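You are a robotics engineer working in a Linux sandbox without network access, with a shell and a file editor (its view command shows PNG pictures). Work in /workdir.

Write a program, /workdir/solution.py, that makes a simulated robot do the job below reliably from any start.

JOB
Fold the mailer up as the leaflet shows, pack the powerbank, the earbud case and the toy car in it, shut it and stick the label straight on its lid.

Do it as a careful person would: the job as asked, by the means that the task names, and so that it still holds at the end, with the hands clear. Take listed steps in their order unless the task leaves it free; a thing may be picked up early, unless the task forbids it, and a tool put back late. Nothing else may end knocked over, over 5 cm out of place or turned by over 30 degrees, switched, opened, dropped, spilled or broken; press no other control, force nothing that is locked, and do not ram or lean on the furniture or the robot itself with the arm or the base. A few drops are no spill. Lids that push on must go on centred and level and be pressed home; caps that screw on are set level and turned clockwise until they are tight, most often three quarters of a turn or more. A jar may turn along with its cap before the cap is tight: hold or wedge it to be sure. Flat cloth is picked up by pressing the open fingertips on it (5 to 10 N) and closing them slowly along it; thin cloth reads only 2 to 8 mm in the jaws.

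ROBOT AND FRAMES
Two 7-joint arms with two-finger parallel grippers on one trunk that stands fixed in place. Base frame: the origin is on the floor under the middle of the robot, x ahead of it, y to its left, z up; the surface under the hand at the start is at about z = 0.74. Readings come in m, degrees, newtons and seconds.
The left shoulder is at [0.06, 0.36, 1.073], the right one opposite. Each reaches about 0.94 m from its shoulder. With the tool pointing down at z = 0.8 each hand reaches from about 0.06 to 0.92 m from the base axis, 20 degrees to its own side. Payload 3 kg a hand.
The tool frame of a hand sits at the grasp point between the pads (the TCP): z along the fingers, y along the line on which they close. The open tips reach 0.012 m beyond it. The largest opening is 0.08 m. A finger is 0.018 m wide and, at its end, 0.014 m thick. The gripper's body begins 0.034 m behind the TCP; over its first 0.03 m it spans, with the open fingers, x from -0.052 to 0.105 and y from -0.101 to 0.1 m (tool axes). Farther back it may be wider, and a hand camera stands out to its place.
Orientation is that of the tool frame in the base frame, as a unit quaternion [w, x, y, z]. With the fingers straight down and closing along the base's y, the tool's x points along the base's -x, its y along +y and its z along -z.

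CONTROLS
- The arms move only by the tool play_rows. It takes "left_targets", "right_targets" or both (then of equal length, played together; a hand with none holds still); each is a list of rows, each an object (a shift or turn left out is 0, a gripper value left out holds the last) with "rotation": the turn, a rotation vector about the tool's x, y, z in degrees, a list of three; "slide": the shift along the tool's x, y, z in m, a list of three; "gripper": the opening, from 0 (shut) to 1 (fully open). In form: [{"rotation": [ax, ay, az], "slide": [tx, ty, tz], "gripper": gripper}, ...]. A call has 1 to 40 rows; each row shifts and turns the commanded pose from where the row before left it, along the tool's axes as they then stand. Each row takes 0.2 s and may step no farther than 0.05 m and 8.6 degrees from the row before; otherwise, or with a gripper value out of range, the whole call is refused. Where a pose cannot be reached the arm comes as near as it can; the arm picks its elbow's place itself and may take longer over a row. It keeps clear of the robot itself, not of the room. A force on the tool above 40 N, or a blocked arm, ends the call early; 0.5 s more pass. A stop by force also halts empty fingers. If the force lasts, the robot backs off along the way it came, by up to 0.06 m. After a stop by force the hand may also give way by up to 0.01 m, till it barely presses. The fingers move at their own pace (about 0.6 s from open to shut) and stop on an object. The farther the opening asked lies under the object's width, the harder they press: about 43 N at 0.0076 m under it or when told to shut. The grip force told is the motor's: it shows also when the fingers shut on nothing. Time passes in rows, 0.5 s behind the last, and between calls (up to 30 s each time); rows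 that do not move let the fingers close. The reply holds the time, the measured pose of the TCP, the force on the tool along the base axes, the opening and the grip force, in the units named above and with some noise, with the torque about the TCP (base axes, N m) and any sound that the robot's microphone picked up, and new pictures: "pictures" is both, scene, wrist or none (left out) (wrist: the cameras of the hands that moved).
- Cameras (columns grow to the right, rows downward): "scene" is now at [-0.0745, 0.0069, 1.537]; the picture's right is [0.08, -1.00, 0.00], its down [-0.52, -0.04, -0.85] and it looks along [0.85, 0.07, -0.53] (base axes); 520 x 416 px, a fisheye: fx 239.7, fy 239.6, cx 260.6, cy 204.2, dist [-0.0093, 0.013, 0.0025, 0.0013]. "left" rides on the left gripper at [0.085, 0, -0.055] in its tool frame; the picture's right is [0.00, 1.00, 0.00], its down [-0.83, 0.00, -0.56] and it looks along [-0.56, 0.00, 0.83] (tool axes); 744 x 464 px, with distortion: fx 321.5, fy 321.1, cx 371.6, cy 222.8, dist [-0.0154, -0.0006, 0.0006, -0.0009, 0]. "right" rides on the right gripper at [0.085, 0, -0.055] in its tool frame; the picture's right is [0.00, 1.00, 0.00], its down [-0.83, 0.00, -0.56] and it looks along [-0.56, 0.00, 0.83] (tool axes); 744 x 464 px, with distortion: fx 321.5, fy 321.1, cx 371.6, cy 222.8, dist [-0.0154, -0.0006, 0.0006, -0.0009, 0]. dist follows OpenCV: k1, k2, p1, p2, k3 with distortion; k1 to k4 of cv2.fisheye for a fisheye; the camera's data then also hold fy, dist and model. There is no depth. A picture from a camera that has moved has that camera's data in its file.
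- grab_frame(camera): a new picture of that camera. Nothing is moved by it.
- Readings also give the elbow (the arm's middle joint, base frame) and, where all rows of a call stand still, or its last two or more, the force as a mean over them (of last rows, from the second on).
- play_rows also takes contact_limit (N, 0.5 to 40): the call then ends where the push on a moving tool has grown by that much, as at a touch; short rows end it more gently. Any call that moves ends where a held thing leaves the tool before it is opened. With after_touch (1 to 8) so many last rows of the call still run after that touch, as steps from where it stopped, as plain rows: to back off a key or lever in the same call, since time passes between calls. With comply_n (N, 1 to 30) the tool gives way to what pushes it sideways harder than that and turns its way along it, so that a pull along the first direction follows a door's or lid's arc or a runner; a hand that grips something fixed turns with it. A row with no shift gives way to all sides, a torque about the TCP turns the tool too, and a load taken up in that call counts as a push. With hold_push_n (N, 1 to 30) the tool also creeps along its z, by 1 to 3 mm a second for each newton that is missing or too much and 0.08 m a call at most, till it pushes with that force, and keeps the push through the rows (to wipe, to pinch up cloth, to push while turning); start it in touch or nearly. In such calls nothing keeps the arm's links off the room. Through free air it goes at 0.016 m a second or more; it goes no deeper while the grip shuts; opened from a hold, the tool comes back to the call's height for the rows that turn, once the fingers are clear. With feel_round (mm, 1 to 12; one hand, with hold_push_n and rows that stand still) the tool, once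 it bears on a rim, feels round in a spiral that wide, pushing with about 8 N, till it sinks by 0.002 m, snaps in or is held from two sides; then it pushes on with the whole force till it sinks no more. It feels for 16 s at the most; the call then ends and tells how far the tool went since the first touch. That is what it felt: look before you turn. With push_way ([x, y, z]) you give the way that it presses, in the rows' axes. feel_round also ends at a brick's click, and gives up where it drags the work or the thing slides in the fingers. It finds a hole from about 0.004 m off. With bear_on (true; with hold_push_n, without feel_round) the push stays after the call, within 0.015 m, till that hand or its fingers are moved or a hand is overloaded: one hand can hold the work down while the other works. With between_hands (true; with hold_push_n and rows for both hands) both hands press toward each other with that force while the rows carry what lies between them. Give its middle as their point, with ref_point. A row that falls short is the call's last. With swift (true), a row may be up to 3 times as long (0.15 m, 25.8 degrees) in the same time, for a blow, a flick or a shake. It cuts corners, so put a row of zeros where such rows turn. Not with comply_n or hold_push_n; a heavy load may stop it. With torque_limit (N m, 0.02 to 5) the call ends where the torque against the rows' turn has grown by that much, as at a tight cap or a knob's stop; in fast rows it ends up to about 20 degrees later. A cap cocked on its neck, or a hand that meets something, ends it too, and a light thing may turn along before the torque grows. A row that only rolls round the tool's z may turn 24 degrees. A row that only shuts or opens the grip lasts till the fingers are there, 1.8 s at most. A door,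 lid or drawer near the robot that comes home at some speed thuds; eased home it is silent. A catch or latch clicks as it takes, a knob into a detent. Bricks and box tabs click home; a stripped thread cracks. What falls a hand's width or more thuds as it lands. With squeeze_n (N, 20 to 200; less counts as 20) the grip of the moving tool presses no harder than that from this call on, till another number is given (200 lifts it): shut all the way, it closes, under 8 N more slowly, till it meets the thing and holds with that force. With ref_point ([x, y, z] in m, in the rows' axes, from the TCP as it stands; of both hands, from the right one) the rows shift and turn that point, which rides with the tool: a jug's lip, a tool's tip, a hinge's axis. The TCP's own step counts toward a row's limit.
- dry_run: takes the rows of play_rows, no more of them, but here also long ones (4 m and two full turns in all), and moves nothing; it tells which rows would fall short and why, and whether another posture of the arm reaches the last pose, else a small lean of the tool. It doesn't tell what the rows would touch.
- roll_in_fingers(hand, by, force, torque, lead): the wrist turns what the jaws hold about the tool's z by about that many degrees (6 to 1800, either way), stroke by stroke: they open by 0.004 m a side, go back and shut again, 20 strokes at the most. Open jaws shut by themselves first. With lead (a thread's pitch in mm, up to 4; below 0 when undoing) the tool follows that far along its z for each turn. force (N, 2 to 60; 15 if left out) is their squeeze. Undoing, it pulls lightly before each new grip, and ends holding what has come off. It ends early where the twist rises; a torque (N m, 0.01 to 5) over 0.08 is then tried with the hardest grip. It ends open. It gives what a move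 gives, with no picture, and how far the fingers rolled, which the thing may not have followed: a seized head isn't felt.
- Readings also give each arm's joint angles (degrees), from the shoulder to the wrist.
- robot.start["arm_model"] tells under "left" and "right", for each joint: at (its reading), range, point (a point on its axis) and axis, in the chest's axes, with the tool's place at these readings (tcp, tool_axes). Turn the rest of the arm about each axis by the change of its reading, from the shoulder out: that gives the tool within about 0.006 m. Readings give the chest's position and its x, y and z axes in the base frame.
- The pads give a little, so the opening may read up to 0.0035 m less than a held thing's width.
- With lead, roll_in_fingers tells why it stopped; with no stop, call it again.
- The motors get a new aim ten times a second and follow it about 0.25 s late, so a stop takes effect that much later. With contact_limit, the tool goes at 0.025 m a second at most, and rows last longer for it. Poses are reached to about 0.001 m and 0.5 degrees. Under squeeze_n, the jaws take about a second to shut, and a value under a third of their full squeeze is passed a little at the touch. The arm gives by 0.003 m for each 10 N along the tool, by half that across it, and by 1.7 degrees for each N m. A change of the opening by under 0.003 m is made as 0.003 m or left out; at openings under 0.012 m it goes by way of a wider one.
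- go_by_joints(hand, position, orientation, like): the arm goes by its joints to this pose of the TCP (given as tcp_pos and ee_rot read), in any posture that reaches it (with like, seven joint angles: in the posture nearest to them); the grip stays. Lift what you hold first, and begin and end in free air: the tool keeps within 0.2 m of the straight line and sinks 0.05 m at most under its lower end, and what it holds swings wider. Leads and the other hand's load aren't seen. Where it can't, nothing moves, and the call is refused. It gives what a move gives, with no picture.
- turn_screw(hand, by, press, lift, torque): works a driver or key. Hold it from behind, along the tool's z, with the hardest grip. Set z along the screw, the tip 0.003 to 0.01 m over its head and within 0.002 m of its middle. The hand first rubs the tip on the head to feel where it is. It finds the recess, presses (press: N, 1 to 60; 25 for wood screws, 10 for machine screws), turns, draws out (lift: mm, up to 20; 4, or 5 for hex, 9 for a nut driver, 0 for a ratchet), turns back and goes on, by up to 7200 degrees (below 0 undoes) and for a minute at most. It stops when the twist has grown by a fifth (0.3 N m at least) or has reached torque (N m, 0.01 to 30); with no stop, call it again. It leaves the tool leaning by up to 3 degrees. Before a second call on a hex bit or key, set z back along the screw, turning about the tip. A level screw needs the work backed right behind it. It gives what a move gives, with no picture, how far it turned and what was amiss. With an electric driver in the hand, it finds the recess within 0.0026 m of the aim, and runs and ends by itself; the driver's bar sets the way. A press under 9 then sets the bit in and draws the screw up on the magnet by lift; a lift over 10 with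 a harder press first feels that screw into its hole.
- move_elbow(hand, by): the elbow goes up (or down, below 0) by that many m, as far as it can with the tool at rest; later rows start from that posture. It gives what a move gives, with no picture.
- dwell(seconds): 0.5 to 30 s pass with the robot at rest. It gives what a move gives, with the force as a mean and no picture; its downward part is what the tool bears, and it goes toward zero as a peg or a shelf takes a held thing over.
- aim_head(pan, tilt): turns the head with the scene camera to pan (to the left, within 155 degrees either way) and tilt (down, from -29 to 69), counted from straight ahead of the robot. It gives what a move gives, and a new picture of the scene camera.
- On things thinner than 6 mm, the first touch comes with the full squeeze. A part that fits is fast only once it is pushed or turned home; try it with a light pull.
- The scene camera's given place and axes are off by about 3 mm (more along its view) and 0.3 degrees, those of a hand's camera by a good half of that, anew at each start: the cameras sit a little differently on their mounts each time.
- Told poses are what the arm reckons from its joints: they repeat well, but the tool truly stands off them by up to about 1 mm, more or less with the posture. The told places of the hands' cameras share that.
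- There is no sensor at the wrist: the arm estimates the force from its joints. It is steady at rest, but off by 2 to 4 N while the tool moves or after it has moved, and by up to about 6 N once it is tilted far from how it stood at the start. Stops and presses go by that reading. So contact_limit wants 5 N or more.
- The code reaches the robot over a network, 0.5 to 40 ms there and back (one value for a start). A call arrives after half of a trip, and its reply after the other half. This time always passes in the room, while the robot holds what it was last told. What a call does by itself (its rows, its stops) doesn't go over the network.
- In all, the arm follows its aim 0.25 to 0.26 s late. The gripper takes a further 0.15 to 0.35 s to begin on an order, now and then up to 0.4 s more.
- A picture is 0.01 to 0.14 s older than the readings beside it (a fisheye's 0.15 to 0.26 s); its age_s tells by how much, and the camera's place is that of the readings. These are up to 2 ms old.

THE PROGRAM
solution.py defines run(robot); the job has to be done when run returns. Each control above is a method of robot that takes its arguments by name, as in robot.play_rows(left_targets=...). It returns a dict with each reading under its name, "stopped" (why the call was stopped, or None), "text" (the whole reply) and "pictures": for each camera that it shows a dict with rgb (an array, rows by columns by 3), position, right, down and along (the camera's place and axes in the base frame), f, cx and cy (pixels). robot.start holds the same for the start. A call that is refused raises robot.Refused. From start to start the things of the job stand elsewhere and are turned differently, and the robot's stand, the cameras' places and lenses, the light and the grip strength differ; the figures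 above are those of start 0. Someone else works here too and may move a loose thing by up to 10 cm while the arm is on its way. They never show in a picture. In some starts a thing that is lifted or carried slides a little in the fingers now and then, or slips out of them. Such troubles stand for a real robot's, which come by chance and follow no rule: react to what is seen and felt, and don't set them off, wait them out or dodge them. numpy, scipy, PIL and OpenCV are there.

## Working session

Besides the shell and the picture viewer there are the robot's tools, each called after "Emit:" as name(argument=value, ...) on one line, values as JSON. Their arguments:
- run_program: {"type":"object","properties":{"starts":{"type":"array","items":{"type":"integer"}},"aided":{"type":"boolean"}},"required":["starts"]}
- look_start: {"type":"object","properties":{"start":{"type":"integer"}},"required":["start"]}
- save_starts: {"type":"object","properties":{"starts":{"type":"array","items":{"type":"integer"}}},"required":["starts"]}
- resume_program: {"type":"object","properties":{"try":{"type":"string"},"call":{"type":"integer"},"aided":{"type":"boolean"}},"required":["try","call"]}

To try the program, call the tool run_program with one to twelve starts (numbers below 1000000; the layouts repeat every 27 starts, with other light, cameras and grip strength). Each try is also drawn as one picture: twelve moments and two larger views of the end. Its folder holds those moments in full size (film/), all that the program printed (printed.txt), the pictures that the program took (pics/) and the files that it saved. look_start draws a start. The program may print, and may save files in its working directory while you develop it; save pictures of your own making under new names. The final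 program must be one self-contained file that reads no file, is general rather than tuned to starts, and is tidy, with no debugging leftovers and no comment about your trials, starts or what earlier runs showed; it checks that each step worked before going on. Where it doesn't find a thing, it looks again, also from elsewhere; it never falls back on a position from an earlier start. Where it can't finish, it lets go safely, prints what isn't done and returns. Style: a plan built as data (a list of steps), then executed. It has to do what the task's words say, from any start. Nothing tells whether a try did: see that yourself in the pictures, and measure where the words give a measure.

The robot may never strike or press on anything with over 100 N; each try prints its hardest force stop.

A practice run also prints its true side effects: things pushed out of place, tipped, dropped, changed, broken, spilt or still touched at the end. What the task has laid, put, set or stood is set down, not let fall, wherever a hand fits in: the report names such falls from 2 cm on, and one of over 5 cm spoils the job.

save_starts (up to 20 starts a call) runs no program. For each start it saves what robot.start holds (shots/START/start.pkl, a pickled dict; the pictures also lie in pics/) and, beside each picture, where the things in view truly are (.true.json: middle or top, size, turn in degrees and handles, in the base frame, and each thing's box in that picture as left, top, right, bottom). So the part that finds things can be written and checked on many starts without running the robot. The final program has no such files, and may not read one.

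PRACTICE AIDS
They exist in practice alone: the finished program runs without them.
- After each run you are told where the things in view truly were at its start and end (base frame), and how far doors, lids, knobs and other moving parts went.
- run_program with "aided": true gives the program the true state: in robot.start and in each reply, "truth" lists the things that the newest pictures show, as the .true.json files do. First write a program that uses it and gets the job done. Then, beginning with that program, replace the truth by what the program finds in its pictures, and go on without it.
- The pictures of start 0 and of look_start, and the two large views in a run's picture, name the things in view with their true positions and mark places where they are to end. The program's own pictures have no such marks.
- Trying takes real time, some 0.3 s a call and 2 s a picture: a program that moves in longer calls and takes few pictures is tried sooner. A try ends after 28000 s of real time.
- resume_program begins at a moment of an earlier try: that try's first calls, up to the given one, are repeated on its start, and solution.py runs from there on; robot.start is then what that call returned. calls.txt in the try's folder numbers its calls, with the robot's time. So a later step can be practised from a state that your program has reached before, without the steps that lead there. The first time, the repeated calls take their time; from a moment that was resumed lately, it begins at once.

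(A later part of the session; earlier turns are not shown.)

```bash
cd /workdir && cat src/f_fold.py
```

```text
# ----------------------------------------------------------------------------------- folding the box

BESIDE = tool((270, -30, 130), 0, 10)
BACK_CREASE = np.array([0, 59, MID])


def hold_down(hand, u, v, force, yaw=90, lean=0, gap=OPEN, above=100):
    """Pin the card to the table with the fingertips; the push lasts until the hand moves on."""
    def over(height):
        return tool((u, v, CARD + height), yaw, lean, at=(9 if lean else 0, 0, TIP), gap=gap)

    hand.go(over(above), over(20))
    hand.go(over(4), pace=8)
    hand.go(over(-force * GIVE), pace=1.2)


def front_grip(u, lean=0, depth=52):
    """Poses of jaws that straddle the front wall from above, by the wall's angle."""
    def grip(angle, height=depth, gap=0):
        point = (u, -59 - height * cosd(angle), MID + height * sind(angle))
        return tool(point, 90, lean, angle - 90, (0, 0, 0), gap)
    return grip


def take_front_wall(job, hand, grip):
    """Pinch the front wall, drawing it up a little on the way. Gives the angle at which it is then held."""
    angle = min(job.angles['front wall'] + 10, 87)
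    hand.go(grip(angle, 85, 48).moved(50 * Z), grip(angle, 85, 48))
    hand.go(grip(angle, gap=48), *[grip(angle, gap=gap) for gap in sweep(36, 12, 6)], pace=10)
    hand.pinch()
    return angle


def leave_front_wall(hand, grip, angle):
    hand.grip(40)
    hand.go(grip(angle, 85, 40), grip(angle, 85, 40).moved(40 * Z))


def slide_box(job, goal):
    """Slide the half-folded box by its front wall to a place where there is room for the next fold."""
    off = goal.inverse() * job.box
    if np.linalg.norm(off.p) > 15 or abs(off.yaw) > 5:
        hand, grip = job.hand(RIGHT), front_grip(-30, depth=54)
        angle = take_front_wall(job, hand, grip)
        job.box = hand.frame = goal
        hand.go(grip(angle, 54.5), pace=10)
        leave_front_wall(hand, grip, angle)


def under_front_wall(v, w, lean=7):
    return tool((-25, v, w), -8, lean, at=(-9, 47, TIP), gap=OPEN)


def lift_front_wall(job):
    """Catch the front wall from below, where it overhangs the table, and give it a first bend."""
    hand, holder = job.hands(RIGHT)
    hold_down(holder, 74, 84, 24, lean=14)
    hand.go(under_front_wall(-130, 100), under_front_wall(-130, -10))
    hand.go(under_front_wall(-115.5, -10), pace=3)
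    hand.follow(lambda a: under_front_wall(ramp(a, 20, 60, -52.5, -57) - 63 * cosd(a), 63 * sind(a) - 10),
                sweep(2, 68, 3), pace=4)
    hand.follow(lambda a: under_front_wall(-59 - 63 * cosd(a), 63 * sind(a) - 12), sweep(60, 30, 10), pace=10)
    hand.go(under_front_wall(-132, 12), under_front_wall(-132, 90), pace=15)
    holder.rise(60)


def crease_front_wall(job):
    """Fold the front wall far over, as the card springs half of the way back."""
    def on_face(a):
        reach = ramp(a, 90, 140, 55, 50)
        v, w = -59 - reach * cosd(a) - MID * sind(a), MID + reach * sind(a) - MID * cosd(a)
        return under_front_wall(v, w, ramp(a, 110, 140, 7, 4))

    hand, holder = job.hands(RIGHT)
    hold_down(holder, 50, 200, 26, lean=8)
    hand.go(under_front_wall(-132, 100), under_front_wall(-130, 10))
    hand.follow(lambda a: under_front_wall(-59 - 62 * cosd(a), 63 * sind(a) - 8), sweep(17, 87, 5), pace=6)
    hand.follow(on_face, [*sweep(95, 125, 5), *sweep(127, 143, 2)], pace=6)
    hand.follow(on_face, sweep(143, 53, 10), pace=10)
    hand.go(under_front_wall(-120, 90))
    holder.rise(60)


def start_back_crease(job):
    """Swing the base up against the pinned lid, so that the back wall afterwards stands off the table."""
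    hand, holder = job.hands(RIGHT)
    grip = front_grip(85, lean=6)
    angle = take_front_wall(job, hand, grip)
    swung = partial(grip(angle).turned, BACK_CREASE, -X)
    hold_down(holder, 86, 159, 18)
    hand.follow(swung, sweep(2, 64, 2))
    hand.follow(swung, sweep(61, 1, 3))
    holder.follow(partial(holder.aim.turned, BACK_CREASE, X), sweep(1, 23, 2), pace=5)
    holder.go(holder.aim.moved(60 * Z), tool((170, 120, 150), 90), pace=20)
    hand.follow(swung, sweep(2, 18, 2))
    hand.grip(48)
    hand.go(grip(angle, 100, 48).turned(BACK_CREASE, -X, 18))


def under_lid(angle, bend=10, below=0, out=0):
    """Shut fingers reaching in from the side under the far end of the lid, by the back wall's angle."""
    slope = angle + bend
    clear = (11.7 if slope < 90 else -15.3) * cosd(slope) + FINGER * sind(slope) + MID + below
    v = 59 + 63 * cosd(angle) + 137 * cosd(slope) + clear * sind(slope)
    w = MID + 63 * sind(angle) + 137 * sind(slope) - clear * cosd(slope)
    point = np.array([87, v, w])
    return tool(point + out * X, -90, 50, at=(0, 0, -3), gap=0).turned(point, Z, ramp(angle, 20, 130, -20, 18))


def crease_back_wall(job):
    """Carry the lid up and over the base, which folds the back wall."""
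    hand, holder = job.hands(LEFT)
    rest = job.angles['back wall'] + 4
    hand.go(tool((220, 130, 190), gap=0), tool((180, 200, 170), -90, 40))
    hold_down(holder, 40, -32, 18, yaw=0, above=140)
    hand.go(under_lid(rest, 0, 12, 40), under_lid(rest, 0, 12), pace=15)
    hand.follow(under_lid, sweep(rest - 8, 89, 3), pace=12)
    hand.follow(under_lid, sweep(87, 27, 5), pace=20)
    holder.rise(80)
    hold_down(holder, 215, 0, 22, gap=74, above=80)
    hand.follow(under_lid, [*sweep(30, 120, 3), *sweep(123, 137, 2)], pace=12)
    hand.follow(under_lid, sweep(133, 48, 5), pace=20)
    hand.go(under_lid(48, out=90))
    hand.go(tool((260, 60, 180)))
    holder.rise(100)


def on_ear(end, wall, ear, reach=43):
    """A point low on an ear's outer face, and the way in which the ear is pushed there."""
    up, inward = np.array([0, end * cosd(wall), sind(wall)]), np.array([0, -end * sind(wall), cosd(wall)])
    way = cosd(ear) * inward - sind(ear) * X
    return np.array([100, 59 * end, MID]) + 17 * up + reach * (cosd(ear) * X + sind(ear) * inward) - MID * way, way


def crease_ears(job, side):
    """Fold both ears of one side flat onto their walls, so that they come to rest at right angles."""
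    def at_back_ear(ear, yields=7):
        point, way = on_ear(BACK, job.angles['back wall'] + yields * cosd(ear), ear, ramp(ear, 0, 60, 48, 43))
        if not yields:
            return pushing(point, way, 0, 6, 0, 44, -1)
        return pushing(point, way, ramp(ear, 35, 125, 90, 0), ramp(ear, 30, 100, 25, 6), ramp(ear, 0, 90, 20, 0), 44, -1)

    def at_front_ear(ear, yields=9):
        point, way = on_ear(FRONT, job.angles['front wall'] + yields * cosd(ear), ear)
        return pushing(point, way, 0, 20, ramp(ear, 30, 90, -10, 0), 0)

    hand, holder = job.hands(side)
    hold_down(holder, 200, 0, 22, lean=8, gap=74)
    hand.go(at_back_ear(0).moved((25, 0, 90)), at_back_ear(-20).moved((25, 0, 5)))
    hand.go(at_back_ear(-20).moved((4, 0, 0)), pace=15)
    hand.follow(at_back_ear, sweep(-10, 171, 5), pace=8)
    hand.follow(partial(at_back_ear, yields=0), sweep(162, 70, 10), pace=15)
    hand.rise(90, pace=15)
    hand.go(at_front_ear(-40).moved(90 * Z), at_front_ear(-40).moved(55 * Z))
    hand.go(at_front_ear(-40), at_front_ear(-20), pace=15)
    hand.follow(at_front_ear, sweep(-15, 171, 5), pace=8)
    hand.follow(partial(at_front_ear, yields=0), sweep(162, 65, 10), pace=15)
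    hand.rise(90, pace=15)
    holder.rise(60)


def on_side_panel(wall, roll, reach):
    """A point on the underside of a side panel's inner wall, and the way in which it is pushed there."""
    def ray(angle):
        return np.array([cosd(angle), 0, sind(angle)])

    way = ray(wall + roll + 90)
    ridge = np.array([103, 0, MID]) + 63 * ray(wall) + 7 * ray(wall + roll / 2)
    return ridge + reach * ray(wall + roll) - MID * way, way


def under_side_panel(wall, roll=0, out=0):
    return tool(on_side_panel(wall, roll, 61)[0] + (out, -38, 0), -90, 45, at=(9, 47, -5), gap=OPEN)


def behind_side_panel(wall, roll=12, reach=45):
    point, way = on_side_panel(wall, roll, reach)
    lean = ramp(wall, 45, 90, 45, 14) - ramp(roll, 12, 80, 0, 14)
    return pushing(point + Y * ramp(wall, 45, 80, -38, 0), way, ramp(wall, 45, 88, -90, 0), lean, 0, OPEN, 1)


def wait_beside_panel(hand):
    hand.go(BESIDE, under_side_panel(45, out=70), under_side_panel(14, out=28))


def raise_flat_panel(hand, holder, top):
    """Tip the held box back, slip a finger under the side panel, set the box down and bring the panel up."""
    tipped = partial(holder.aim.turned, np.array([0, 59, 0]), -X)
    holder.follow(tipped, sweep(0, 16, 2))
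    hand.go(under_side_panel(14, out=3), pace=10)
    holder.follow(tipped, sweep(16, -0.5, 1.5))
    hand.go(*[under_side_panel(a, ramp(a, 13, 30, 0, 12)) for a in sweep(14, 35, 3)],
            *map(behind_side_panel, sweep(39, top, 3)), pace=8)


def crease_side_wall(job, side):
    """Fold a side panel up once; it then stays high enough to be caught without tipping the box."""
    hand, holder = job.hands(side)
    grip = front_grip(24, lean=-8)
    wait_beside_panel(hand)
    angle = take_front_wall(job, holder, grip)
    holder.follow(grip, sweep(angle, angle + 5, 3))
    raise_flat_panel(hand, holder, 87)
    hand.go(*[behind_side_panel(a, ramp(a, 40, 87, 0, 12)) for a in sweep(84, 32, 4)],
            under_side_panel(28, out=40), pace=12)
    leave_front_wall(holder, grip, angle + 5)
    hand.go(under_side_panel(45, out=70), BESIDE)


def over_inner_wall(roll):
    """Open jaws astride the side wall, one fingertip steering the inner wall down into the box."""
    def ray(angle):
        return np.array([-sind(angle), 0, cosd(angle)])

    ridge = np.array([103, 0, 63 + MID]) + 7 * ray(np.interp(roll, [90, 135, 155, 178], [70, 100, 100, 60]))
    point = ridge + ramp(roll, 90, 150, 46, 38) * ray(roll) + MID * ray(roll - 90)
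    lean = np.interp(roll, [100, 150, 160, 180], [0, 15, 15, 0])
    gap = (ramp(roll, 100, 135, 130, 105) - point[0] + 17.5 * sind(lean)) / cosd(lean) + max(0, 20 * sind(lean) - 2)
    gap = min(gap, OPEN)
    return tool(point, 0, -lean, at=(0, gap / 2, TIP), gap=gap)


def roll_over(hand):
    """Roll the upright side panel over the ears, squeeze it double and push its tabs into their slots."""
    clicks = hand.arms.clicks
    hand.follow(lambda roll: behind_side_panel(91, roll, np.interp(roll, [12, 80, 90], [45, 53, 51])),
                sweep(15, 90, 5), pace=8)
    hand.follow(over_inner_wall, sweep(93, 150, 3))
    hand.follow(over_inner_wall, sweep(152, 180, 2))
    hand.pinch(5, 16)
    if hand.arms.clicks == clicks:
        hand.rise(-5, pace=1)
    hand.grip(40)
    hand.rise(110)


def press_tabs_home(job, side, tabs):
    """Press on the ridge of a rolled wall, harder each time, until so many tabs in all have clicked."""
    hand = job.hand(side)
    for force in (16, 24, 32):
        if job.arms.clicks < tabs:
            hand.go(tool((100, -10, 150), gap=0), tool((100, -10, 85)))
            hand.go(tool((100, -10, 71)), pace=6)
            hand.go(tool((100, -10, 66.5 - force * GIVE)), pace=1.2)
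            hand.rise(80, pace=10)
    if job.arms.clicks < tabs:
        raise Trouble('the tabs have not clicked into their slots')


def on_ears(wall, lift=0, out=0):
    """Open jaws that reach in level from the side; the rear finger lies on the highest corner of the back ear."""
    radius, angle = 64.85 + lift, wall + 27.6
    point = np.array([101 + out, 59 + radius * cosd(angle), MID + radius * sind(angle)])
    return tool(point, -90, 90, at=(-9, 34.5, 8), gap=58).turned(point, Z, -9).turned(point, Y, -1)


def lock_first_side(job, side):
    """One hand keeps front and back wall upright by the far ears, while the other rolls its side wall over."""
    hand, holder = job.hands(side)
    grip, leaning = front_grip(30), job.angles['back wall']
    # The walls stay a little short of upright, so that the side panel passes the lid's wing.
    upright = 85
    holder.go(tool((215, -20, 140), 0, 10, gap=58), on_ears(upright, 30, 70))
    angle = take_front_wall(job, hand, grip)
    hand.follow(partial(grip, height=51.5), sweep(angle, upright + 1, 3.5))
    holder.go(on_ears(leaning, 14, 25), on_ears(leaning, 6), pace=10)
    holder.go(on_ears(leaning, -2.5), pace=1.2)
    holder.follow(partial(on_ears, lift=-2.5), sweep(leaning, upright, 1.5))
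    holder.rise(-1)
    leave_front_wall(hand, grip, upright)
    wait_beside_panel(hand)
    if holder.measured.p[2] - holder.aim.p[2] < 1:
        raise Trouble('the ears have slipped from under the fingers')
    hand.go(under_side_panel(16))
    hand.go(*map(under_side_panel, sweep(16, 34, 3)),
            *[behind_side_panel(a, ramp(a, 40, 87, 0, 12)) for a in sweep(39, 90, 3)], pace=8)
    holder.rise(-1.5)
    roll_over(hand)
    holder.go(on_ears(upright, 10), on_ears(upright, 30, 70), pace=15)
    holder.go(BESIDE)


def lock_second_side(job, side):
    hand, holder = job.hands(side)
    grip = front_grip(72, lean=36, depth=53)
    wait_beside_panel(hand)
    angle = take_front_wall(job, holder, grip)
    raise_flat_panel(hand, holder, 90)
    roll_over(hand)
    leave_front_wall(holder, grip, angle)
```

```bash
cd /workdir && cat src/d_mailer.py
```

```text
# -------------------------------------------------------------------------------- seeing the mailer

Panel = namedtuple('Panel', 'name parent pivot axis outline')
Rim = namedtuple('Rim', 'points ways outward creased')


def list_panels():
    """The panels of the flat blank. Each folds up about `axis` through `pivot`; the base may tip over its back edge."""
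    def shape(corners, side=1, end=1):
        return np.array([(side * u, end * v, 0) for u, v in corners], float)

    ear = [(100, 62), (155, 62), (155, 103.5), (130, 116.5), (100, 119)]
    wing = [(92, 126), (106, 130), (119, 136), (130, 145), (139, 156), (144, 166), (146, 175), (146, 212), (92, 230)]
    flap = [(87, 236.5), (87, 273.5), (81, 287.5), (67, 293.5)]
    panels = [Panel('base', None, 59 * Y, -X, rectangle(-103, 103, -59, 59))]
    for end, name in END.items():
        panels += [Panel(f'{name} wall', 'base', 59 * end * Y, end * X, rectangle(-100, 100, 59 * end, 122 * end))]
        panels += [Panel(f'{SIDE[side]} {name} ear', f'{name} wall', 100 * side * X, -side * Y, shape(ear, side, end))
                   for side in SIDE]
    panels += [Panel('lid', 'back wall', 122 * Y, X, rectangle(-92, 92, 122, 236.5)),
               Panel('tuck flap', 'lid', 236.5 * Y, X, np.vstack([shape(flap), shape(flap[::-1], LEFT)]))]
    for side, name in SIDE.items():
        out, axis = side * X, -side * Y
        panels += [
            Panel(f'{name} lid wing', 'lid', 92 * out, axis, shape(wing, side)),
            Panel(f'{name} outer wall', 'base', 103 * out, axis, rectangle(103 * side, 166 * side, -60.5, 60.5)),
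            Panel(f'{name} wall top', f'{name} outer wall', 166 * out, axis, rectangle(166 * side, 173 * side, -56, 56)),
            Panel(f'{name} inner wall', f'{name} wall top', 173 * out, axis,
                  shape([(173, -56), (234, -53), (234, 53), (173, 56)], side))]
    return panels


def covers(panel, points):
    """Which of these points of the flat blank lie on the panel."""
    sides = np.cross(np.roll(panel.outline, -1, 0) - panel.outline, points[:, None] - panel.outline)[..., 2]
    return (sides > 0).all(1) | (sides < 0).all(1)


def rim_of(panel):
    points, ways = along_outline(panel.outline, 7)
    outward = facing(np.cross(ways, Z), points - panel.outline.mean(0))
    return Rim(points, ways, outward, np.any([covers(other, points + 0.7 * outward) for other in PANELS], 0))


PANELS = list_panels()
RIMS = [rim_of(panel) for panel in PANELS]
CREASES = [panel.name for panel in PANELS]


def find_blank(picture):
    """Roughly where the flat blank lies, or None."""
    view, reach = TopView(picture, cell=8, half=(640, 800)), 40
    teal, fits = view.masks['teal'].astype(np.float32), []
    for yaw in range(-180, 180, 2):
        stamp = np.zeros((2 * reach + 1, 2 * reach + 1), np.float32)
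        for panel in PANELS:
            corners = (panel.outline @ rot(Z, yaw).T)[:, :2] / view.cell + reach
            cv2.fillConvexPoly(stamp, np.round(16 * corners).astype(np.int32), 1, shift=4)
        _, match, _, corner = cv2.minMaxLoc(cv2.matchTemplate(teal, stamp, cv2.TM_CCOEFF_NORMED))
        fits.append((match, *view.places(np.array(corner) + reach), yaw))
    match, *place = max(fits)
    return on_table(*place) if match > 0.75 else None


def panel_poses(shape):
    """Where each panel is. A shape is an array of the mailer's x, y and yaw and the angles of all creases."""
    poses = {None: on_table(*shape[:3]).moved(MID * Z)}
    for panel, angle in zip(PANELS, shape[3:]):
        poses[panel.name] = poses[panel.parent] * Pose((0, 0, 0)).turned(panel.pivot, panel.axis, angle)
    return [poses[name] for name in CREASES]


def silhouette(picture, poses, coarse=1):
    return picture.painted([pose.outer(panel.outline) for panel, pose in zip(PANELS, poses)], coarse)


def match_silhouette(pictures, shapes, stiffness):
    """Starting from the best of these shapes, shift and bend the mailer until it covers what is teal."""
    def worth(shape):
        poses = panel_poses(shape)
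        return sum((silhouette(picture, poses, 3) * vote).sum() for picture, vote in zip(pictures, votes))

    votes = [picture.votes[::3, ::3] for picture in pictures]
    shape = max(shapes, key=worth)
    best, units = worth(shape), np.diag([1, 1, 0.4] + [1] * len(CREASES))
    for count, step in [(3, step) for step in (48, 16, 6, 16, 6)] + [(len(shape), step) for step in (5, 5, 14, 40, 14, 5, 2)]:
        for index, sign in product(range(count), (1, -1)):
            while True:
                trial = shape + sign * step * units[index]
                trial[3:] = np.clip(trial[3:], 0, 175)
                value = worth(trial)
                if value <= best + stiffness[index] * (12 + step):
                    break
                shape, best = trial, value
    return shape


def expected_edges(picture, poses):
    """Points at which the picture should turn from teal to another colour: panel, place on it, pixel and normal."""
    eye, card, edges = picture.pose.p, silhouette(picture, poses), []
    for index, (pose, rim) in enumerate(zip(poses, RIMS)):
        sight = unit(pose.inner(eye) - rim.points)
        across = facing(unit(np.cross(rim.ways, sight)), rim.outward)
        places = rim.points + MID * np.where(rim.creased[:, None], across, np.sign(sight[:, 2:]) * Z)
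        pixels, normals = image_normals(picture, pose.outer(places), rim.ways @ pose.R.T)
        normals = facing(normals, picture.project(pose.outer(places + across)) - pixels)
        cut_shows = ~rim.creased & ((sight * rim.outward).sum(1) > 0.38)
        keep = ((sample(card, pixels + 3 * normals) == 0) | cut_shows) & (abs(sight[:, 2]) > 0.1)
        keep &= (sample(card, pixels - 3 * normals) > 0) & (sample(picture.in_view, pixels) > 0)
        edges.append([part[keep] for part in (np.full(len(keep), index), places, pixels, normals, pose.outer(places))])
    *edges, points = map(np.concatenate, zip(*edges))
    keep = np.ones(len(points), bool)
    for panel, pose in zip(PANELS, poses):
        start, rays = pose.inner(points), unit(eye - points) @ pose.R
        distance = -start[:, 2] / (rays[:, 2] + 1e-9)
        keep &= (distance < 1) | ~covers(panel, start + distance[:, None] * rays)
    return [part[keep] for part in edges]


def match_edges(pictures, shape, stiffness, calibrate=False):
    """Refine a shape on the edges in the pictures. Gives it with the share of edges that are where they should be.

    Flat creases stay flat. With `calibrate`, the seats of the cameras on the hands are fitted as well.
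    """
    def unpack(fit):
        if calibrate:
            for picture in pictures:
                seat = fit[len(free):].reshape(2, 6)[int(picture.camera == 'right')]
                picture.mount = Pose(seat[:3], rot(seat[3:], 0.1))
        return shape + fit[:len(free)] @ np.eye(len(shape))[free]

    def misses(fit):
        poses = panel_poses(unpack(fit))
        p, R = np.array([pose.p for pose in poses]), np.array([pose.R for pose in poses])
        return np.concatenate([
            ((picture.project(p[index] + np.einsum('nij,nj->ni', R[index], places)) - pixels) * normals).sum(1)
            for picture, index, places, pixels, normals in found])

    def cost(fit, scale):
        miss = misses(fit)
        return np.append(np.sign(miss) * scale * np.sqrt(np.log1p((miss / scale) ** 2)), weights * fit)

    free = [index for index, value in enumerate(shape) if index < 3 or value]
    weights = np.append(0.25 * stiffness[free] + 0.01, [1.5] * 12 * calibrate)
    fit = np.zeros(len(weights))
    for reach in (9, 5, 2.5, 2):
        poses, found, expected = panel_poses(unpack(fit)), [], 1
        for picture in pictures:
            index, places, pixels, normals = expected_edges(picture, poses)
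            image = cv2.GaussianBlur(40.0 * (picture.votes > 0), (0, 0), 1) if reach > 3 else picture.tealness
            offsets, falls = falling_edges(image, pixels, normals, reach)
            found.append([picture] + [part[falls > 6] for part in (index, places, pixels + offsets[:, None] * normals, normals)])
            expected += len(index)
        fit = least_squares(cost, fit, args=(reach / 3,), max_nfev=12, x_scale='jac').x
    return unpack(fit), (abs(misses(fit)) < 1.5).sum() / max(expected, 40)
```

```bash
cd /workdir && cat src/e_job.py src/j_plan.py src/g_pack.py; cat dev/harness.py; cat tr sum build
```

```text
# ------------------------------------------------------------------------------- the state of the job

HIGH_POSTURE = (0, -15, 0, 130, 0, 65, 0)
VIEW_POSTURE = (20, -15, 0, 155, 25, 35, -85)


class Job:
    """What is known of the table and the mailer, and the means to look again."""

    def __init__(self, robot):
        self.arms, self.eyes = Arms(robot), Eyes(robot)
        self.room = self.box = self.label = None
        self.angles = dict.fromkeys(CREASES, 0.0)
        self.limits = dict.fromkeys(CREASES, (-4, 12))
        self.things = {}

    def hand(self, side, frame=None):
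        return Hand(self.arms, side, frame or self.box)

    def hands(self, side, frame=None):
        """The hand of this side and the other one."""
        return self.hand(side, frame), self.hand(-side, frame)

    @property
    def lid_tilt(self):
        return self.angles['back wall'] + self.angles['lid'] - 90

    def raise_hands(self, ahead=0):
        """Bring both hands high up, out of the head camera's view of the table."""
        hands = self.hands(RIGHT, on_table(480, 0))
        together(hands, [[Pose((*hand.aim.p[:2], max(hand.aim.p[2], 280)), hand.aim.R),
                          tool((360 - ahead / 2, ahead, 420 - ahead / 2), gap=OPEN)] for hand in hands])
        for hand in hands:
            if hand.twist > 20:
                hand.swing(hand.aim, HIGH_POSTURE)

    def let_go(self):
        """Release any card that the jaws hold and back both hands out the way they point."""
        hands = self.hands(RIGHT, on_table(480, 0))
        for hand in hands:
            with suppress(Trouble):
                if 1.5 < hand.width < 20:
                    hand.grip(hand.width + 16)
        for hand in hands:
            with suppress(Trouble):
                hand.go(hand.aim * Pose(-50 * Z), pace=5)

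    def onlookers(self):
        """Both hands, in a square frame at the mailer that is not too close to the robot."""
        return self.hands(RIGHT, on_table(max(self.box.p[0], 480), self.box.p[1]))

    def step_back(self, tall):
        """Bring the hands to both sides of the mailer, from where their cameras see it, with the elbows up."""
        hands = self.onlookers()
        view = tool((215, -25, 250), 80, 10, gap=OPEN) if tall else tool((215, -25, 190), 80, 18, gap=OPEN)
        routes = []
        for hand in hands:
            u, v, w = hand.aim.p
            route = [Pose((u, v, max(w, 150)), hand.aim.R), Pose((max(u, 200), max(v, 0), max(w, 150)), hand.aim.R)]
            if hand.twist > 85:
                hand.go(*route, tool((300, 0, 340), 30))
                hand.swing(hand.aim, HIGH_POSTURE)
                route = []
            routes.append(route + [view])
        together(hands, routes)
        for hand in hands:
            if hand.twist > 20:
                hand.swing(hand.aim, VIEW_POSTURE)

    def look(self, expected=None):
        """Measure where the mailer lies and how its creases stand; `expected` holds those that have moved."""
        guess, moved = {**self.angles, **(expected or {})}, list(expected or ())
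        for attempt in range(3):
            self.step_back(tall=guess['back wall'] > 75 and guess['lid'] < 60)
            before = self.box
            if self.measure(guess, moved) and np.linalg.norm(self.box.p - before.p) < 50:
                return
            self.raise_hands(85 * attempt)
            self.measure(guess, moved, ('scene', 'left', 'right'))
        raise Trouble('the mailer cannot be made out')

    def measure(self, guess, moved=(), cameras=('left', 'right'), earlier=()):
        """Fit the mailer to new pictures and tell whether it fits. With earlier ones, the cameras are fitted too."""
        pictures = [*map(self.eyes.picture, cameras), *earlier]
        shapes = [np.array([*self.box.p[:2], self.box.yaw, *angles.values()]) for angles in (guess, self.angles)]
        stiffness = np.array([0, 0, 0] + [0.5 if name in moved else 80 / np.ptp(self.limits[name]) for name in CREASES])
        shape, share = match_edges(pictures, match_silhouette(pictures, shapes, stiffness), stiffness, bool(earlier))
        if share > 0.55:
            self.box, self.angles = on_table(*shape[:3]), dict(zip(CREASES, shape[3:]))
            self.eyes.mounts.update({picture.camera: picture.mount for picture in pictures})
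        return share > 0.55

    def search(self, find, what):
        """Look for something with each camera, then again from high up and from farther ahead."""
        for ahead in (None, 0, 170):
            if ahead is not None:
                self.raise_hands(ahead)
            for camera in ('scene', 'left', 'right'):
                found = find(self.eyes.picture(camera))
                if found:
                    return found
        raise Trouble(f'the {what} is not to be seen')

    def find(self, block, floor=0):
        return self.search(partial(find_block, block=block, floor=floor), block.name)


# ------------------------------------------------------------------------------------------ the plan

# `creases` gives, for each crease that a step moves, the least, usual and greatest angle that it may leave.
Step = namedtuple('Step', 'name action creases', defaults=(None,))


def ears_in(side):
    return {f'{SIDE[side]} {end} ear': (70, 88, 140) for end in END.values()}


def side_locked(side):
    return {f'{SIDE[side]} outer wall': (82, 90, 98), f'{SIDE[side]} wall top': (50, 80, 110),
            f'{SIDE[side]} inner wall': (70, 99, 130), 'front wall': (76, 88, 104), 'back wall': (76, 89, 104)}


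PLAN = [
    Step('survey the table', survey),
    Step('clear the work area', clear_work_area),
    Step('lay the blank square at the edge', square_blank),
    Step('calibrate the hand cameras', calibrate_cameras, {}),
    Step('lift the front wall', lift_front_wall, {'front wall': (12, 26, 120)}),
    Step('crease the front wall', crease_front_wall, {'front wall': (52, 71, 120)}),
    Step('make room behind the blank', lambda job: slide_box(job, job.room.for_back_fold), {}),
    Step('start the back crease', start_back_crease, {'back wall': (8, 16, 120), 'base': (-4, 16, 60)}),
    Step('crease the back wall', crease_back_wall, {'back wall': (48, 66, 120), 'base': (-4, 0, 4)}),
    Step('make room beside the box', lambda job: slide_box(job, job.room.for_work), {}),
    Step('fold the right ears in', partial(crease_ears, side=RIGHT), ears_in(RIGHT)),
    Step('fold the left ears in', partial(crease_ears, side=LEFT), ears_in(LEFT)),
    Step('crease the right wall', partial(crease_side_wall, side=RIGHT), {'right outer wall': (22, 40, 96)}),
    Step('roll the right wall over', partial(lock_first_side, side=RIGHT), side_locked(RIGHT)),
    Step('press the right tabs home', partial(press_tabs_home, side=RIGHT, tabs=2)),
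    Step('roll the left wall over', partial(lock_second_side, side=LEFT), side_locked(LEFT)),
    Step('press the left tabs home', partial(press_tabs_home, side=LEFT, tabs=4)),
    Step('pack the powerbank', partial(pack, thing=POWERBANK, u=4), {}),
    Step('pack the earbud case', partial(pack, thing=EARBUD_CASE, u=-42), {}),
    Step('pack the toy car', partial(pack, thing=TOY_CAR, u=46), {}),
    Step('crease the tuck flap', crease_flap, {'tuck flap': (30, 46, 100)}),
    Step('crease the right wing', partial(crease_wing, side=RIGHT), {'right lid wing': (34, 50, 100)}),
    Step('crease the left wing', partial(crease_wing, side=LEFT), {'left lid wing': (34, 50, 100)}),
    Step('tuck the wings in', tuck_wings,
         {'lid': (14, 25, 96), 'right lid wing': (68, 85, 110), 'left lid wing': (68, 85, 110)}),
    Step('shut the lid', shut_lid, {'lid': (83, 91, 100), 'tuck flap': (70, 88, 120)}),
    Step('peel the label off', peel_label),
    Step('lay the label on the lid', lay_label, {}),
    Step('press the label on', press_label, {'lid': (83, 91, 100)}),
    Step('check the label', check_label),
]


def check(job, creases):
    """See in new pictures whether the creases stand as they should."""
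    job.limits.update({name: (least, greatest) for name, (least, _, greatest) in creases.items()})
    job.look({name: usual for name, (_, usual, _) in creases.items()})
    for name, (least, _, greatest) in creases.items():
        if not least <= job.angles[name] <= greatest:
            raise Trouble(f'the {name} stands at {job.angles[name]:.0f} degrees')


def perform(job, step):
    """Do one step and check it, up to three times. Gives the last trouble if it never worked."""
    for _ in range(3):
        try:
            step.action(job)
            if step.creases is not None:
                check(job, step.creases)
            return None
        except Trouble as trouble:
            last_trouble = trouble
        job.let_go()
        with suppress(Trouble):
            if job.room:
                check(job, step.creases or {})
            if step.creases:
                return None
    return last_trouble


def run(robot):
    job = Job(robot)
    for index, step in enumerate(PLAN):
        trouble = perform(job, step)
        if trouble:
            print(f'Gave up ({trouble}). Not done:', '; '.join(step.name for step in PLAN[index:]))
            return
# ------------------------------------------------------------------------------------------- packing

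def is_packed(job, thing):
    """Whether the left hand's camera sees the thing inside the folded box."""
    view = TopView(job.eyes.picture('left'), job.box.p, (200, 250), 2, CARD + thing.size[2])
    inside = view.painted([job.box.outer(rectangle(-93, 93, -57, 57))])
    area = (view.masks[thing.colour] & inside).sum() * view.cell ** 2
    return job.angles['left inner wall'] > 60 and area > 0.4 * thing.size[0] * thing.size[1]


def pack(job, thing, u):
    """Bring a thing in from the side, below the open lid, and set it down as deep as the hand fits."""
    job.hand(RIGHT).go(tool((300, 0, 250), 80))
    hand = job.hand(LEFT)
    hand.go(tool((290, -15, max(hand.aim.p[2], CARRY))))
    lowest = 23.5 if thing is POWERBANK else 25.5
    carry(job, thing, job.box, [(290, -15, CARRY), (-u, -15, CARRY), (-u, 1, 90), (-u, 1, 45), (-u, 1, lowest)])
    hand.go(tool((-u, -15, 200), pitch=12, gap=OPEN))
    if not is_packed(job, thing):
        job.things[thing] = job.find(thing)
        raise Trouble(f'the {thing.name} is not in the box')




# ============ dev harness
import pickle, base64, time, traceback, zlib
np.set_printoptions(precision=1, suppress=True, linewidth=200)
def log(*a):
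    with open('log.txt', 'a') as f: print(*a, file=f)
SKIP = ('stops so far', 'clock', 'left_', 'right_', 'left joints', 'right joints', 'chest', 'head pan')
class Spy:
    def __init__(s, r): s.r, s.Refused, s.start, s.n, s.peak, s.trace = r, r.Refused, r.start, CFG.get('call', 0), 0, []
    def __getattr__(s, name):
        def call(**k):
            s.n += 1
            try: out = getattr(s.r, name)(**k)
            except s.Refused as e: log('  ! refused', s.n, name, str(e)[:300]); raise
            if name != 'grab_frame':
                e = [l[:330] for l in out['text'].split('\n') if l.strip() and not l.startswith(SKIP)]
                if e and name != 'go_by_joints' and e != ['every row is in reach'] or out.get('stopped'): log('  !', s.n, name, e)
            if 'left_tcp_pos' in out:
                s.trace.append((s.n, STEP[0], {'call': (name, k), **{k: v for k, v in out.items() if k not in ('pictures', 'truth', 'text')}}))
                if CFG.get('film') and name == 'play_rows':
                    for c in CFG['film'].split(): s.r.grab_frame(camera=c); s.n += 1
            elif 'truth' in out and out['truth']: TRUTH.update({t['name']: t for t in out['truth']})
            return out
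        return call
STEP, TRUTH, DATA = [''], {}, []
ab = lambda n: ''.join(w[0] for w in n.split()).upper()
def show(box, angles):
    return '(%.1f %.1f %.1f) ' % (*box.p[:2], box.yaw) + ' '.join('%s=%.0f' % (ab(n), a) for n, a in angles.items() if abs(a) > 1.5)
def true_state(job, guess=None):
    box, angles = job.box, dict(guess or job.angles)
    if 'mailer' in TRUTH:
        t = TRUTH['mailer']
        box = on_table(*np.array(t['centre'][:2]) * 1000, t['yaw']) * Pose((0, -59 * (1 - cosd(t['tilt'])), 0))
        angles['base'] = t['tilt']
    angles.update({n[7:]: t['now'] for n, t in TRUTH.items() if n.startswith('mailer ') and 'now' in t})
    for end, e in ((FRONT, 'front'), (BACK, 'back')):
        for side, s in SIDE.items():
            t = TRUTH.get(f'mailer {s} {e} ear')
            if t and f'mailer {e} wall' not in TRUTH:
                up = box.R.T @ t['axis'] * -side * end
                a = np.degrees(np.arctan2(up[2], up[1] * end)) + end * angles.get('base', 0)
                angles[f'{e} wall'] = a; TRUTH[f'mailer {e} wall'] = {'now': a}
    return box, angles
_measure, _picture = Job.measure, Eyes.picture
SHOTS = []
def picture(s, camera):
    p = _picture(s, camera); SHOTS.append((camera, s.robot.n, p.data)); return p
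Eyes.picture = picture
SHARE, _match = [0], match_edges
def match_edges(*a):
    out = _match(*a); SHARE[0] = out[1]; return out
def measure(job, *a, **k):
    TRUTH.clear(); SHOTS[:] = SHOTS[len(SHOTS) - len(k.get('earlier', ())):]; before = (job.box.p, job.box.yaw, dict(job.angles)); t0 = time.process_time(); failed = None
    ok = True
    if CFG.get('vision'):
        ok = _measure(job, *a, **k)
        log('    seen', show(job.box, job.angles), 'q%.2f' % SHARE[0], *(['mounts', *[np.r_[m.p, Rotation.from_matrix(m.R).as_rotvec(degrees=True) * 10] for n, m in job.eyes.mounts.items() if n != 'scene']] if 'earlier' in k else []))
    else:
        for c in k.get('cameras', ('left', 'right')): job.eyes.picture(c)
    if TRUTH:
        if CFG.get('truth', True) and ('mailer' not in TRUTH or sum(n.startswith('mailer ') for n in TRUTH) < 16): job.eyes.picture('scene')
        box, angles = true_state(job, None if CFG.get('vision') and not failed else a[0])
        if CFG.get('vision'): log('      err', '%.1f %.1f %.1f' % (*(job.box.p - box.p)[:2], wrap(job.box.yaw - box.yaw)) if 'mailer' in TRUTH else '', *['%s%+.0f' % (ab(n), job.angles[n] - angles[n]) for n in CREASES if abs(job.angles[n] - angles[n]) > 2.5])
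        else: log('    true', show(box, angles), '' if 'mailer' in TRUTH else 'NO POSE')
        if CFG.get('truth', True): job.box, job.angles = box, {n: angles[n] for n in job.angles}
    DATA.append(dict(step=STEP[0], before=before, args=a, limits=dict(job.limits), mounts={n: P2(f) for n, f in job.eyes.mounts.items()}, truth=dict(TRUTH), hands={h: (job.arms.measured(h).p, job.arms.measured(h).R, job.arms.reply[h + '_width']) for h in SIDE.values()},
                     shots=[(c, n, {**d, 'rgb': cv2.imencode('.png', d['rgb'])[1]}) for c, n, d in SHOTS]))
    pickle.dump(DATA[-1], open('look%02d.pkl' % len(DATA), 'wb'))
    return ok
Job.measure = measure
P2 = lambda f: f and (f.p, f.R)
def state(job):
    return dict(box=P2(job.box), label=P2(job.label), angles=job.angles, limits=job.limits, clicks=job.arms.clicks, things={t.name: P2(f) for t, f in job.things.items()},
                mounts={n: P2(f) for n, f in job.eyes.mounts.items()},
                room=job.room and {k: P2(v) for k, v in vars(job.room).items() if isinstance(v, Pose)})
_init, _perform, _run = Job.__init__, perform, run
def init(job, robot):
    if 'left_tcp_pos' not in robot.start: robot.start = robot.dwell(seconds=0.5)
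    _init(job, robot)
    if CFG.get('state'):
        s = pickle.loads(base64.b64decode(CFG['state'])); P = lambda t: t and Pose(*t)
        job.box, job.label = P(s['box']), P(s['label']); job.angles.update(s['angles']); job.limits.update(s.get('limits', {})); job.arms.clicks = s.get('clicks', 0)
        job.things = {t: P(s['things'][t.name]) for t in THINGS if t.name in s['things']}
        job.eyes.mounts.update({n: P(f) for n, f in s.get('mounts', {}).items()})
        job.room = Room.__new__(Room); vars(job.room).update({k: P(v) for k, v in (s.get('room') or {}).items()})
    exec(CFG.get('setup', ''), globals(), {'job': job})
Job.__init__ = init
def perform(job, step):
    r = job.arms.robot; STEP[0] = step.name; k = len(r.trace)
    log('==', step.name, 'call', r.n, 't%.0f' % job.arms.reply['clock'])
    pickle.dump(state(job), open('state%04d.pkl' % r.n, 'wb'))
    try: return _perform(job, step)
    finally:
        pickle.dump(r.trace, open('trace.pkl', 'wb')); pickle.dump(state(job), open('state%04d.pkl' % r.n, 'wb'))
        if step.action is survey and job.room: log('    edge', job.room.edge, *[f.p[:2] for f in (job.room.at_edge, job.room.for_back_fold, job.room.for_work, job.box)], '%.0f' % job.box.yaw)
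_let_go = Job.let_go
def let_go(job):
    e = LAST[0]
    log('  TROUBLE call', job.arms.robot.n, str(e)[:110], [(f.name, f.lineno) for f in traceback.extract_tb(e.__traceback__)[1:4]],
        *['%s %s' % (h.name[0], h.measured.p) for h in job.hands(RIGHT, job.box or on_table(480, 0))]); _let_go(job)
Job.let_go = let_go
LAST = [None]
def _tinit(s, *a): Exception.__init__(s, *a); LAST[0] = s
Trouble.__init__ = _tinit
def run(robot):
    exec(CFG.get('plan', ''), globals())
    try: _run(Spy(robot))
    except Trouble: pass
    except Exception: log(traceback.format_exc())
    log('END')
def steps(a='', b=None):
    i = next(i for i, s in enumerate(PLAN) if s.name.startswith(a)); j = next(i for i, s in enumerate(PLAN) if s.name.startswith(b)) if b else 99
    return PLAN[i:j + 1]
#!/usr/bin/env python3
# ./tr run stepprefix|a-b
import sys,glob,pickle,numpy as np
for d in sorted(glob.glob('/workdir/runs/'+sys.argv[1])):
  print('#',d[14:])
  for n,s,r in pickle.load(open(d+'/trace.pkl','rb')):
    a=sys.argv[2]
    if (int(a.split('-')[0])<=n<=int(a.split('-')[1])) if a[0].isdigit() else s.startswith(a):
        f=lambda v,k:' '.join(k%x for x in v)
        print(n,*['%s[%s] f[%s] w%.0f'%(h[0].upper(),f(np.array(r[h+'_tcp_pos'])*1000-(0,0,740),'%.1f'),f(r[h+'_ft_force'],'%.0f'),r[h+'_width']*1000)+(' J[%s]'%f(r[h+'_joint angles'],'%.0f') if len(sys.argv)>3 else '') for h in ('left','right')])
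#!/usr/bin/env python3
# ./sum [batch] : one block per start with the oddities only
import sys,glob,re,os,numpy as np
b=sys.argv[1] if sys.argv[1:] else sorted(os.listdir('/workdir/runs'))[-1].split('_')[0]
os.system('date')
for d in sorted(glob.glob(f'/workdir/runs/{b}*')):
    if not os.path.exists(d+'/log.txt'): continue
    L=open(d+'/log.txt').read().split('\n'); step=''; E=[]; Q=[]; out=[]
    for l in L:
        if l.startswith('=='): step=l[3:]
        elif l.startswith('      err'):
            m=re.match(r'\s+err (\S+) (\S+) (\S+)',l)
            if m and m[1][-1].isdigit() and m[1][0] in '-0123456789': E.append([float(x) for x in m.groups()])
        elif l.startswith('    seen'): Q.append(float(re.search(r' q(\d\.\d+)',l)[1])); seen=l
        elif l.strip() and not l.startswith(('    edge','END')) and not l.endswith("['heard: click, click']"):
            l=re.sub(r"the force on the tool |\(the readings are from after the stop\)|; the commanded pose.*?['\"]|play_rows |stopped in ",'',l); out.append(f'  [{step[:22]}] {l.strip()[:230]}')
    E=np.array(E[4:] or [[0,0,0]])
    print('##',d[14:],'|',step,'| err',E.mean(0).round(1)[:2],abs(E).max(0),'q',min(Q or [0]),open(d+'/printed.txt').read()[:90].strip() if os.path.exists(d+'/printed.txt') else ''); print('\n'.join(out)) if out else 0
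#!/usr/bin/env python3
"""./build final | ./build [vision=1] [truth=0] [from=RUN:CALL] [plan="PLAN[:]=steps('a','b')"] [setup=code] [film='scene'] [extra=file]"""
import sys,glob,base64
src=''.join(open(f).read() for f in sorted(glob.glob('/workdir/src/*.py')))
if sys.argv[1:]!=['final']:
    cfg=dict(a.split('=',1) for a in sys.argv[1:])
    for k in ('vision','truth','call'):
        if k in cfg: cfg[k]=int(cfg[k])
    if 'from' in cfg:
        run,call=cfg.pop('from').split(':'); d,=glob.glob(f'/workdir/runs/{run}') or glob.glob(f'/workdir/runs/{run}*'); cfg['call']=int(call)
        cfg['state']=base64.b64encode(open(d+'/state%04d.pkl'%int(call),'rb').read()).decode()
    src+='\nCFG = '+repr(cfg)+open('/workdir/dev/harness.py').read()
    if 'extra' in cfg: src+=open(cfg['extra']).read()
compile(src,'s','exec'); open('/workdir/solution.py','w').write(src)
```

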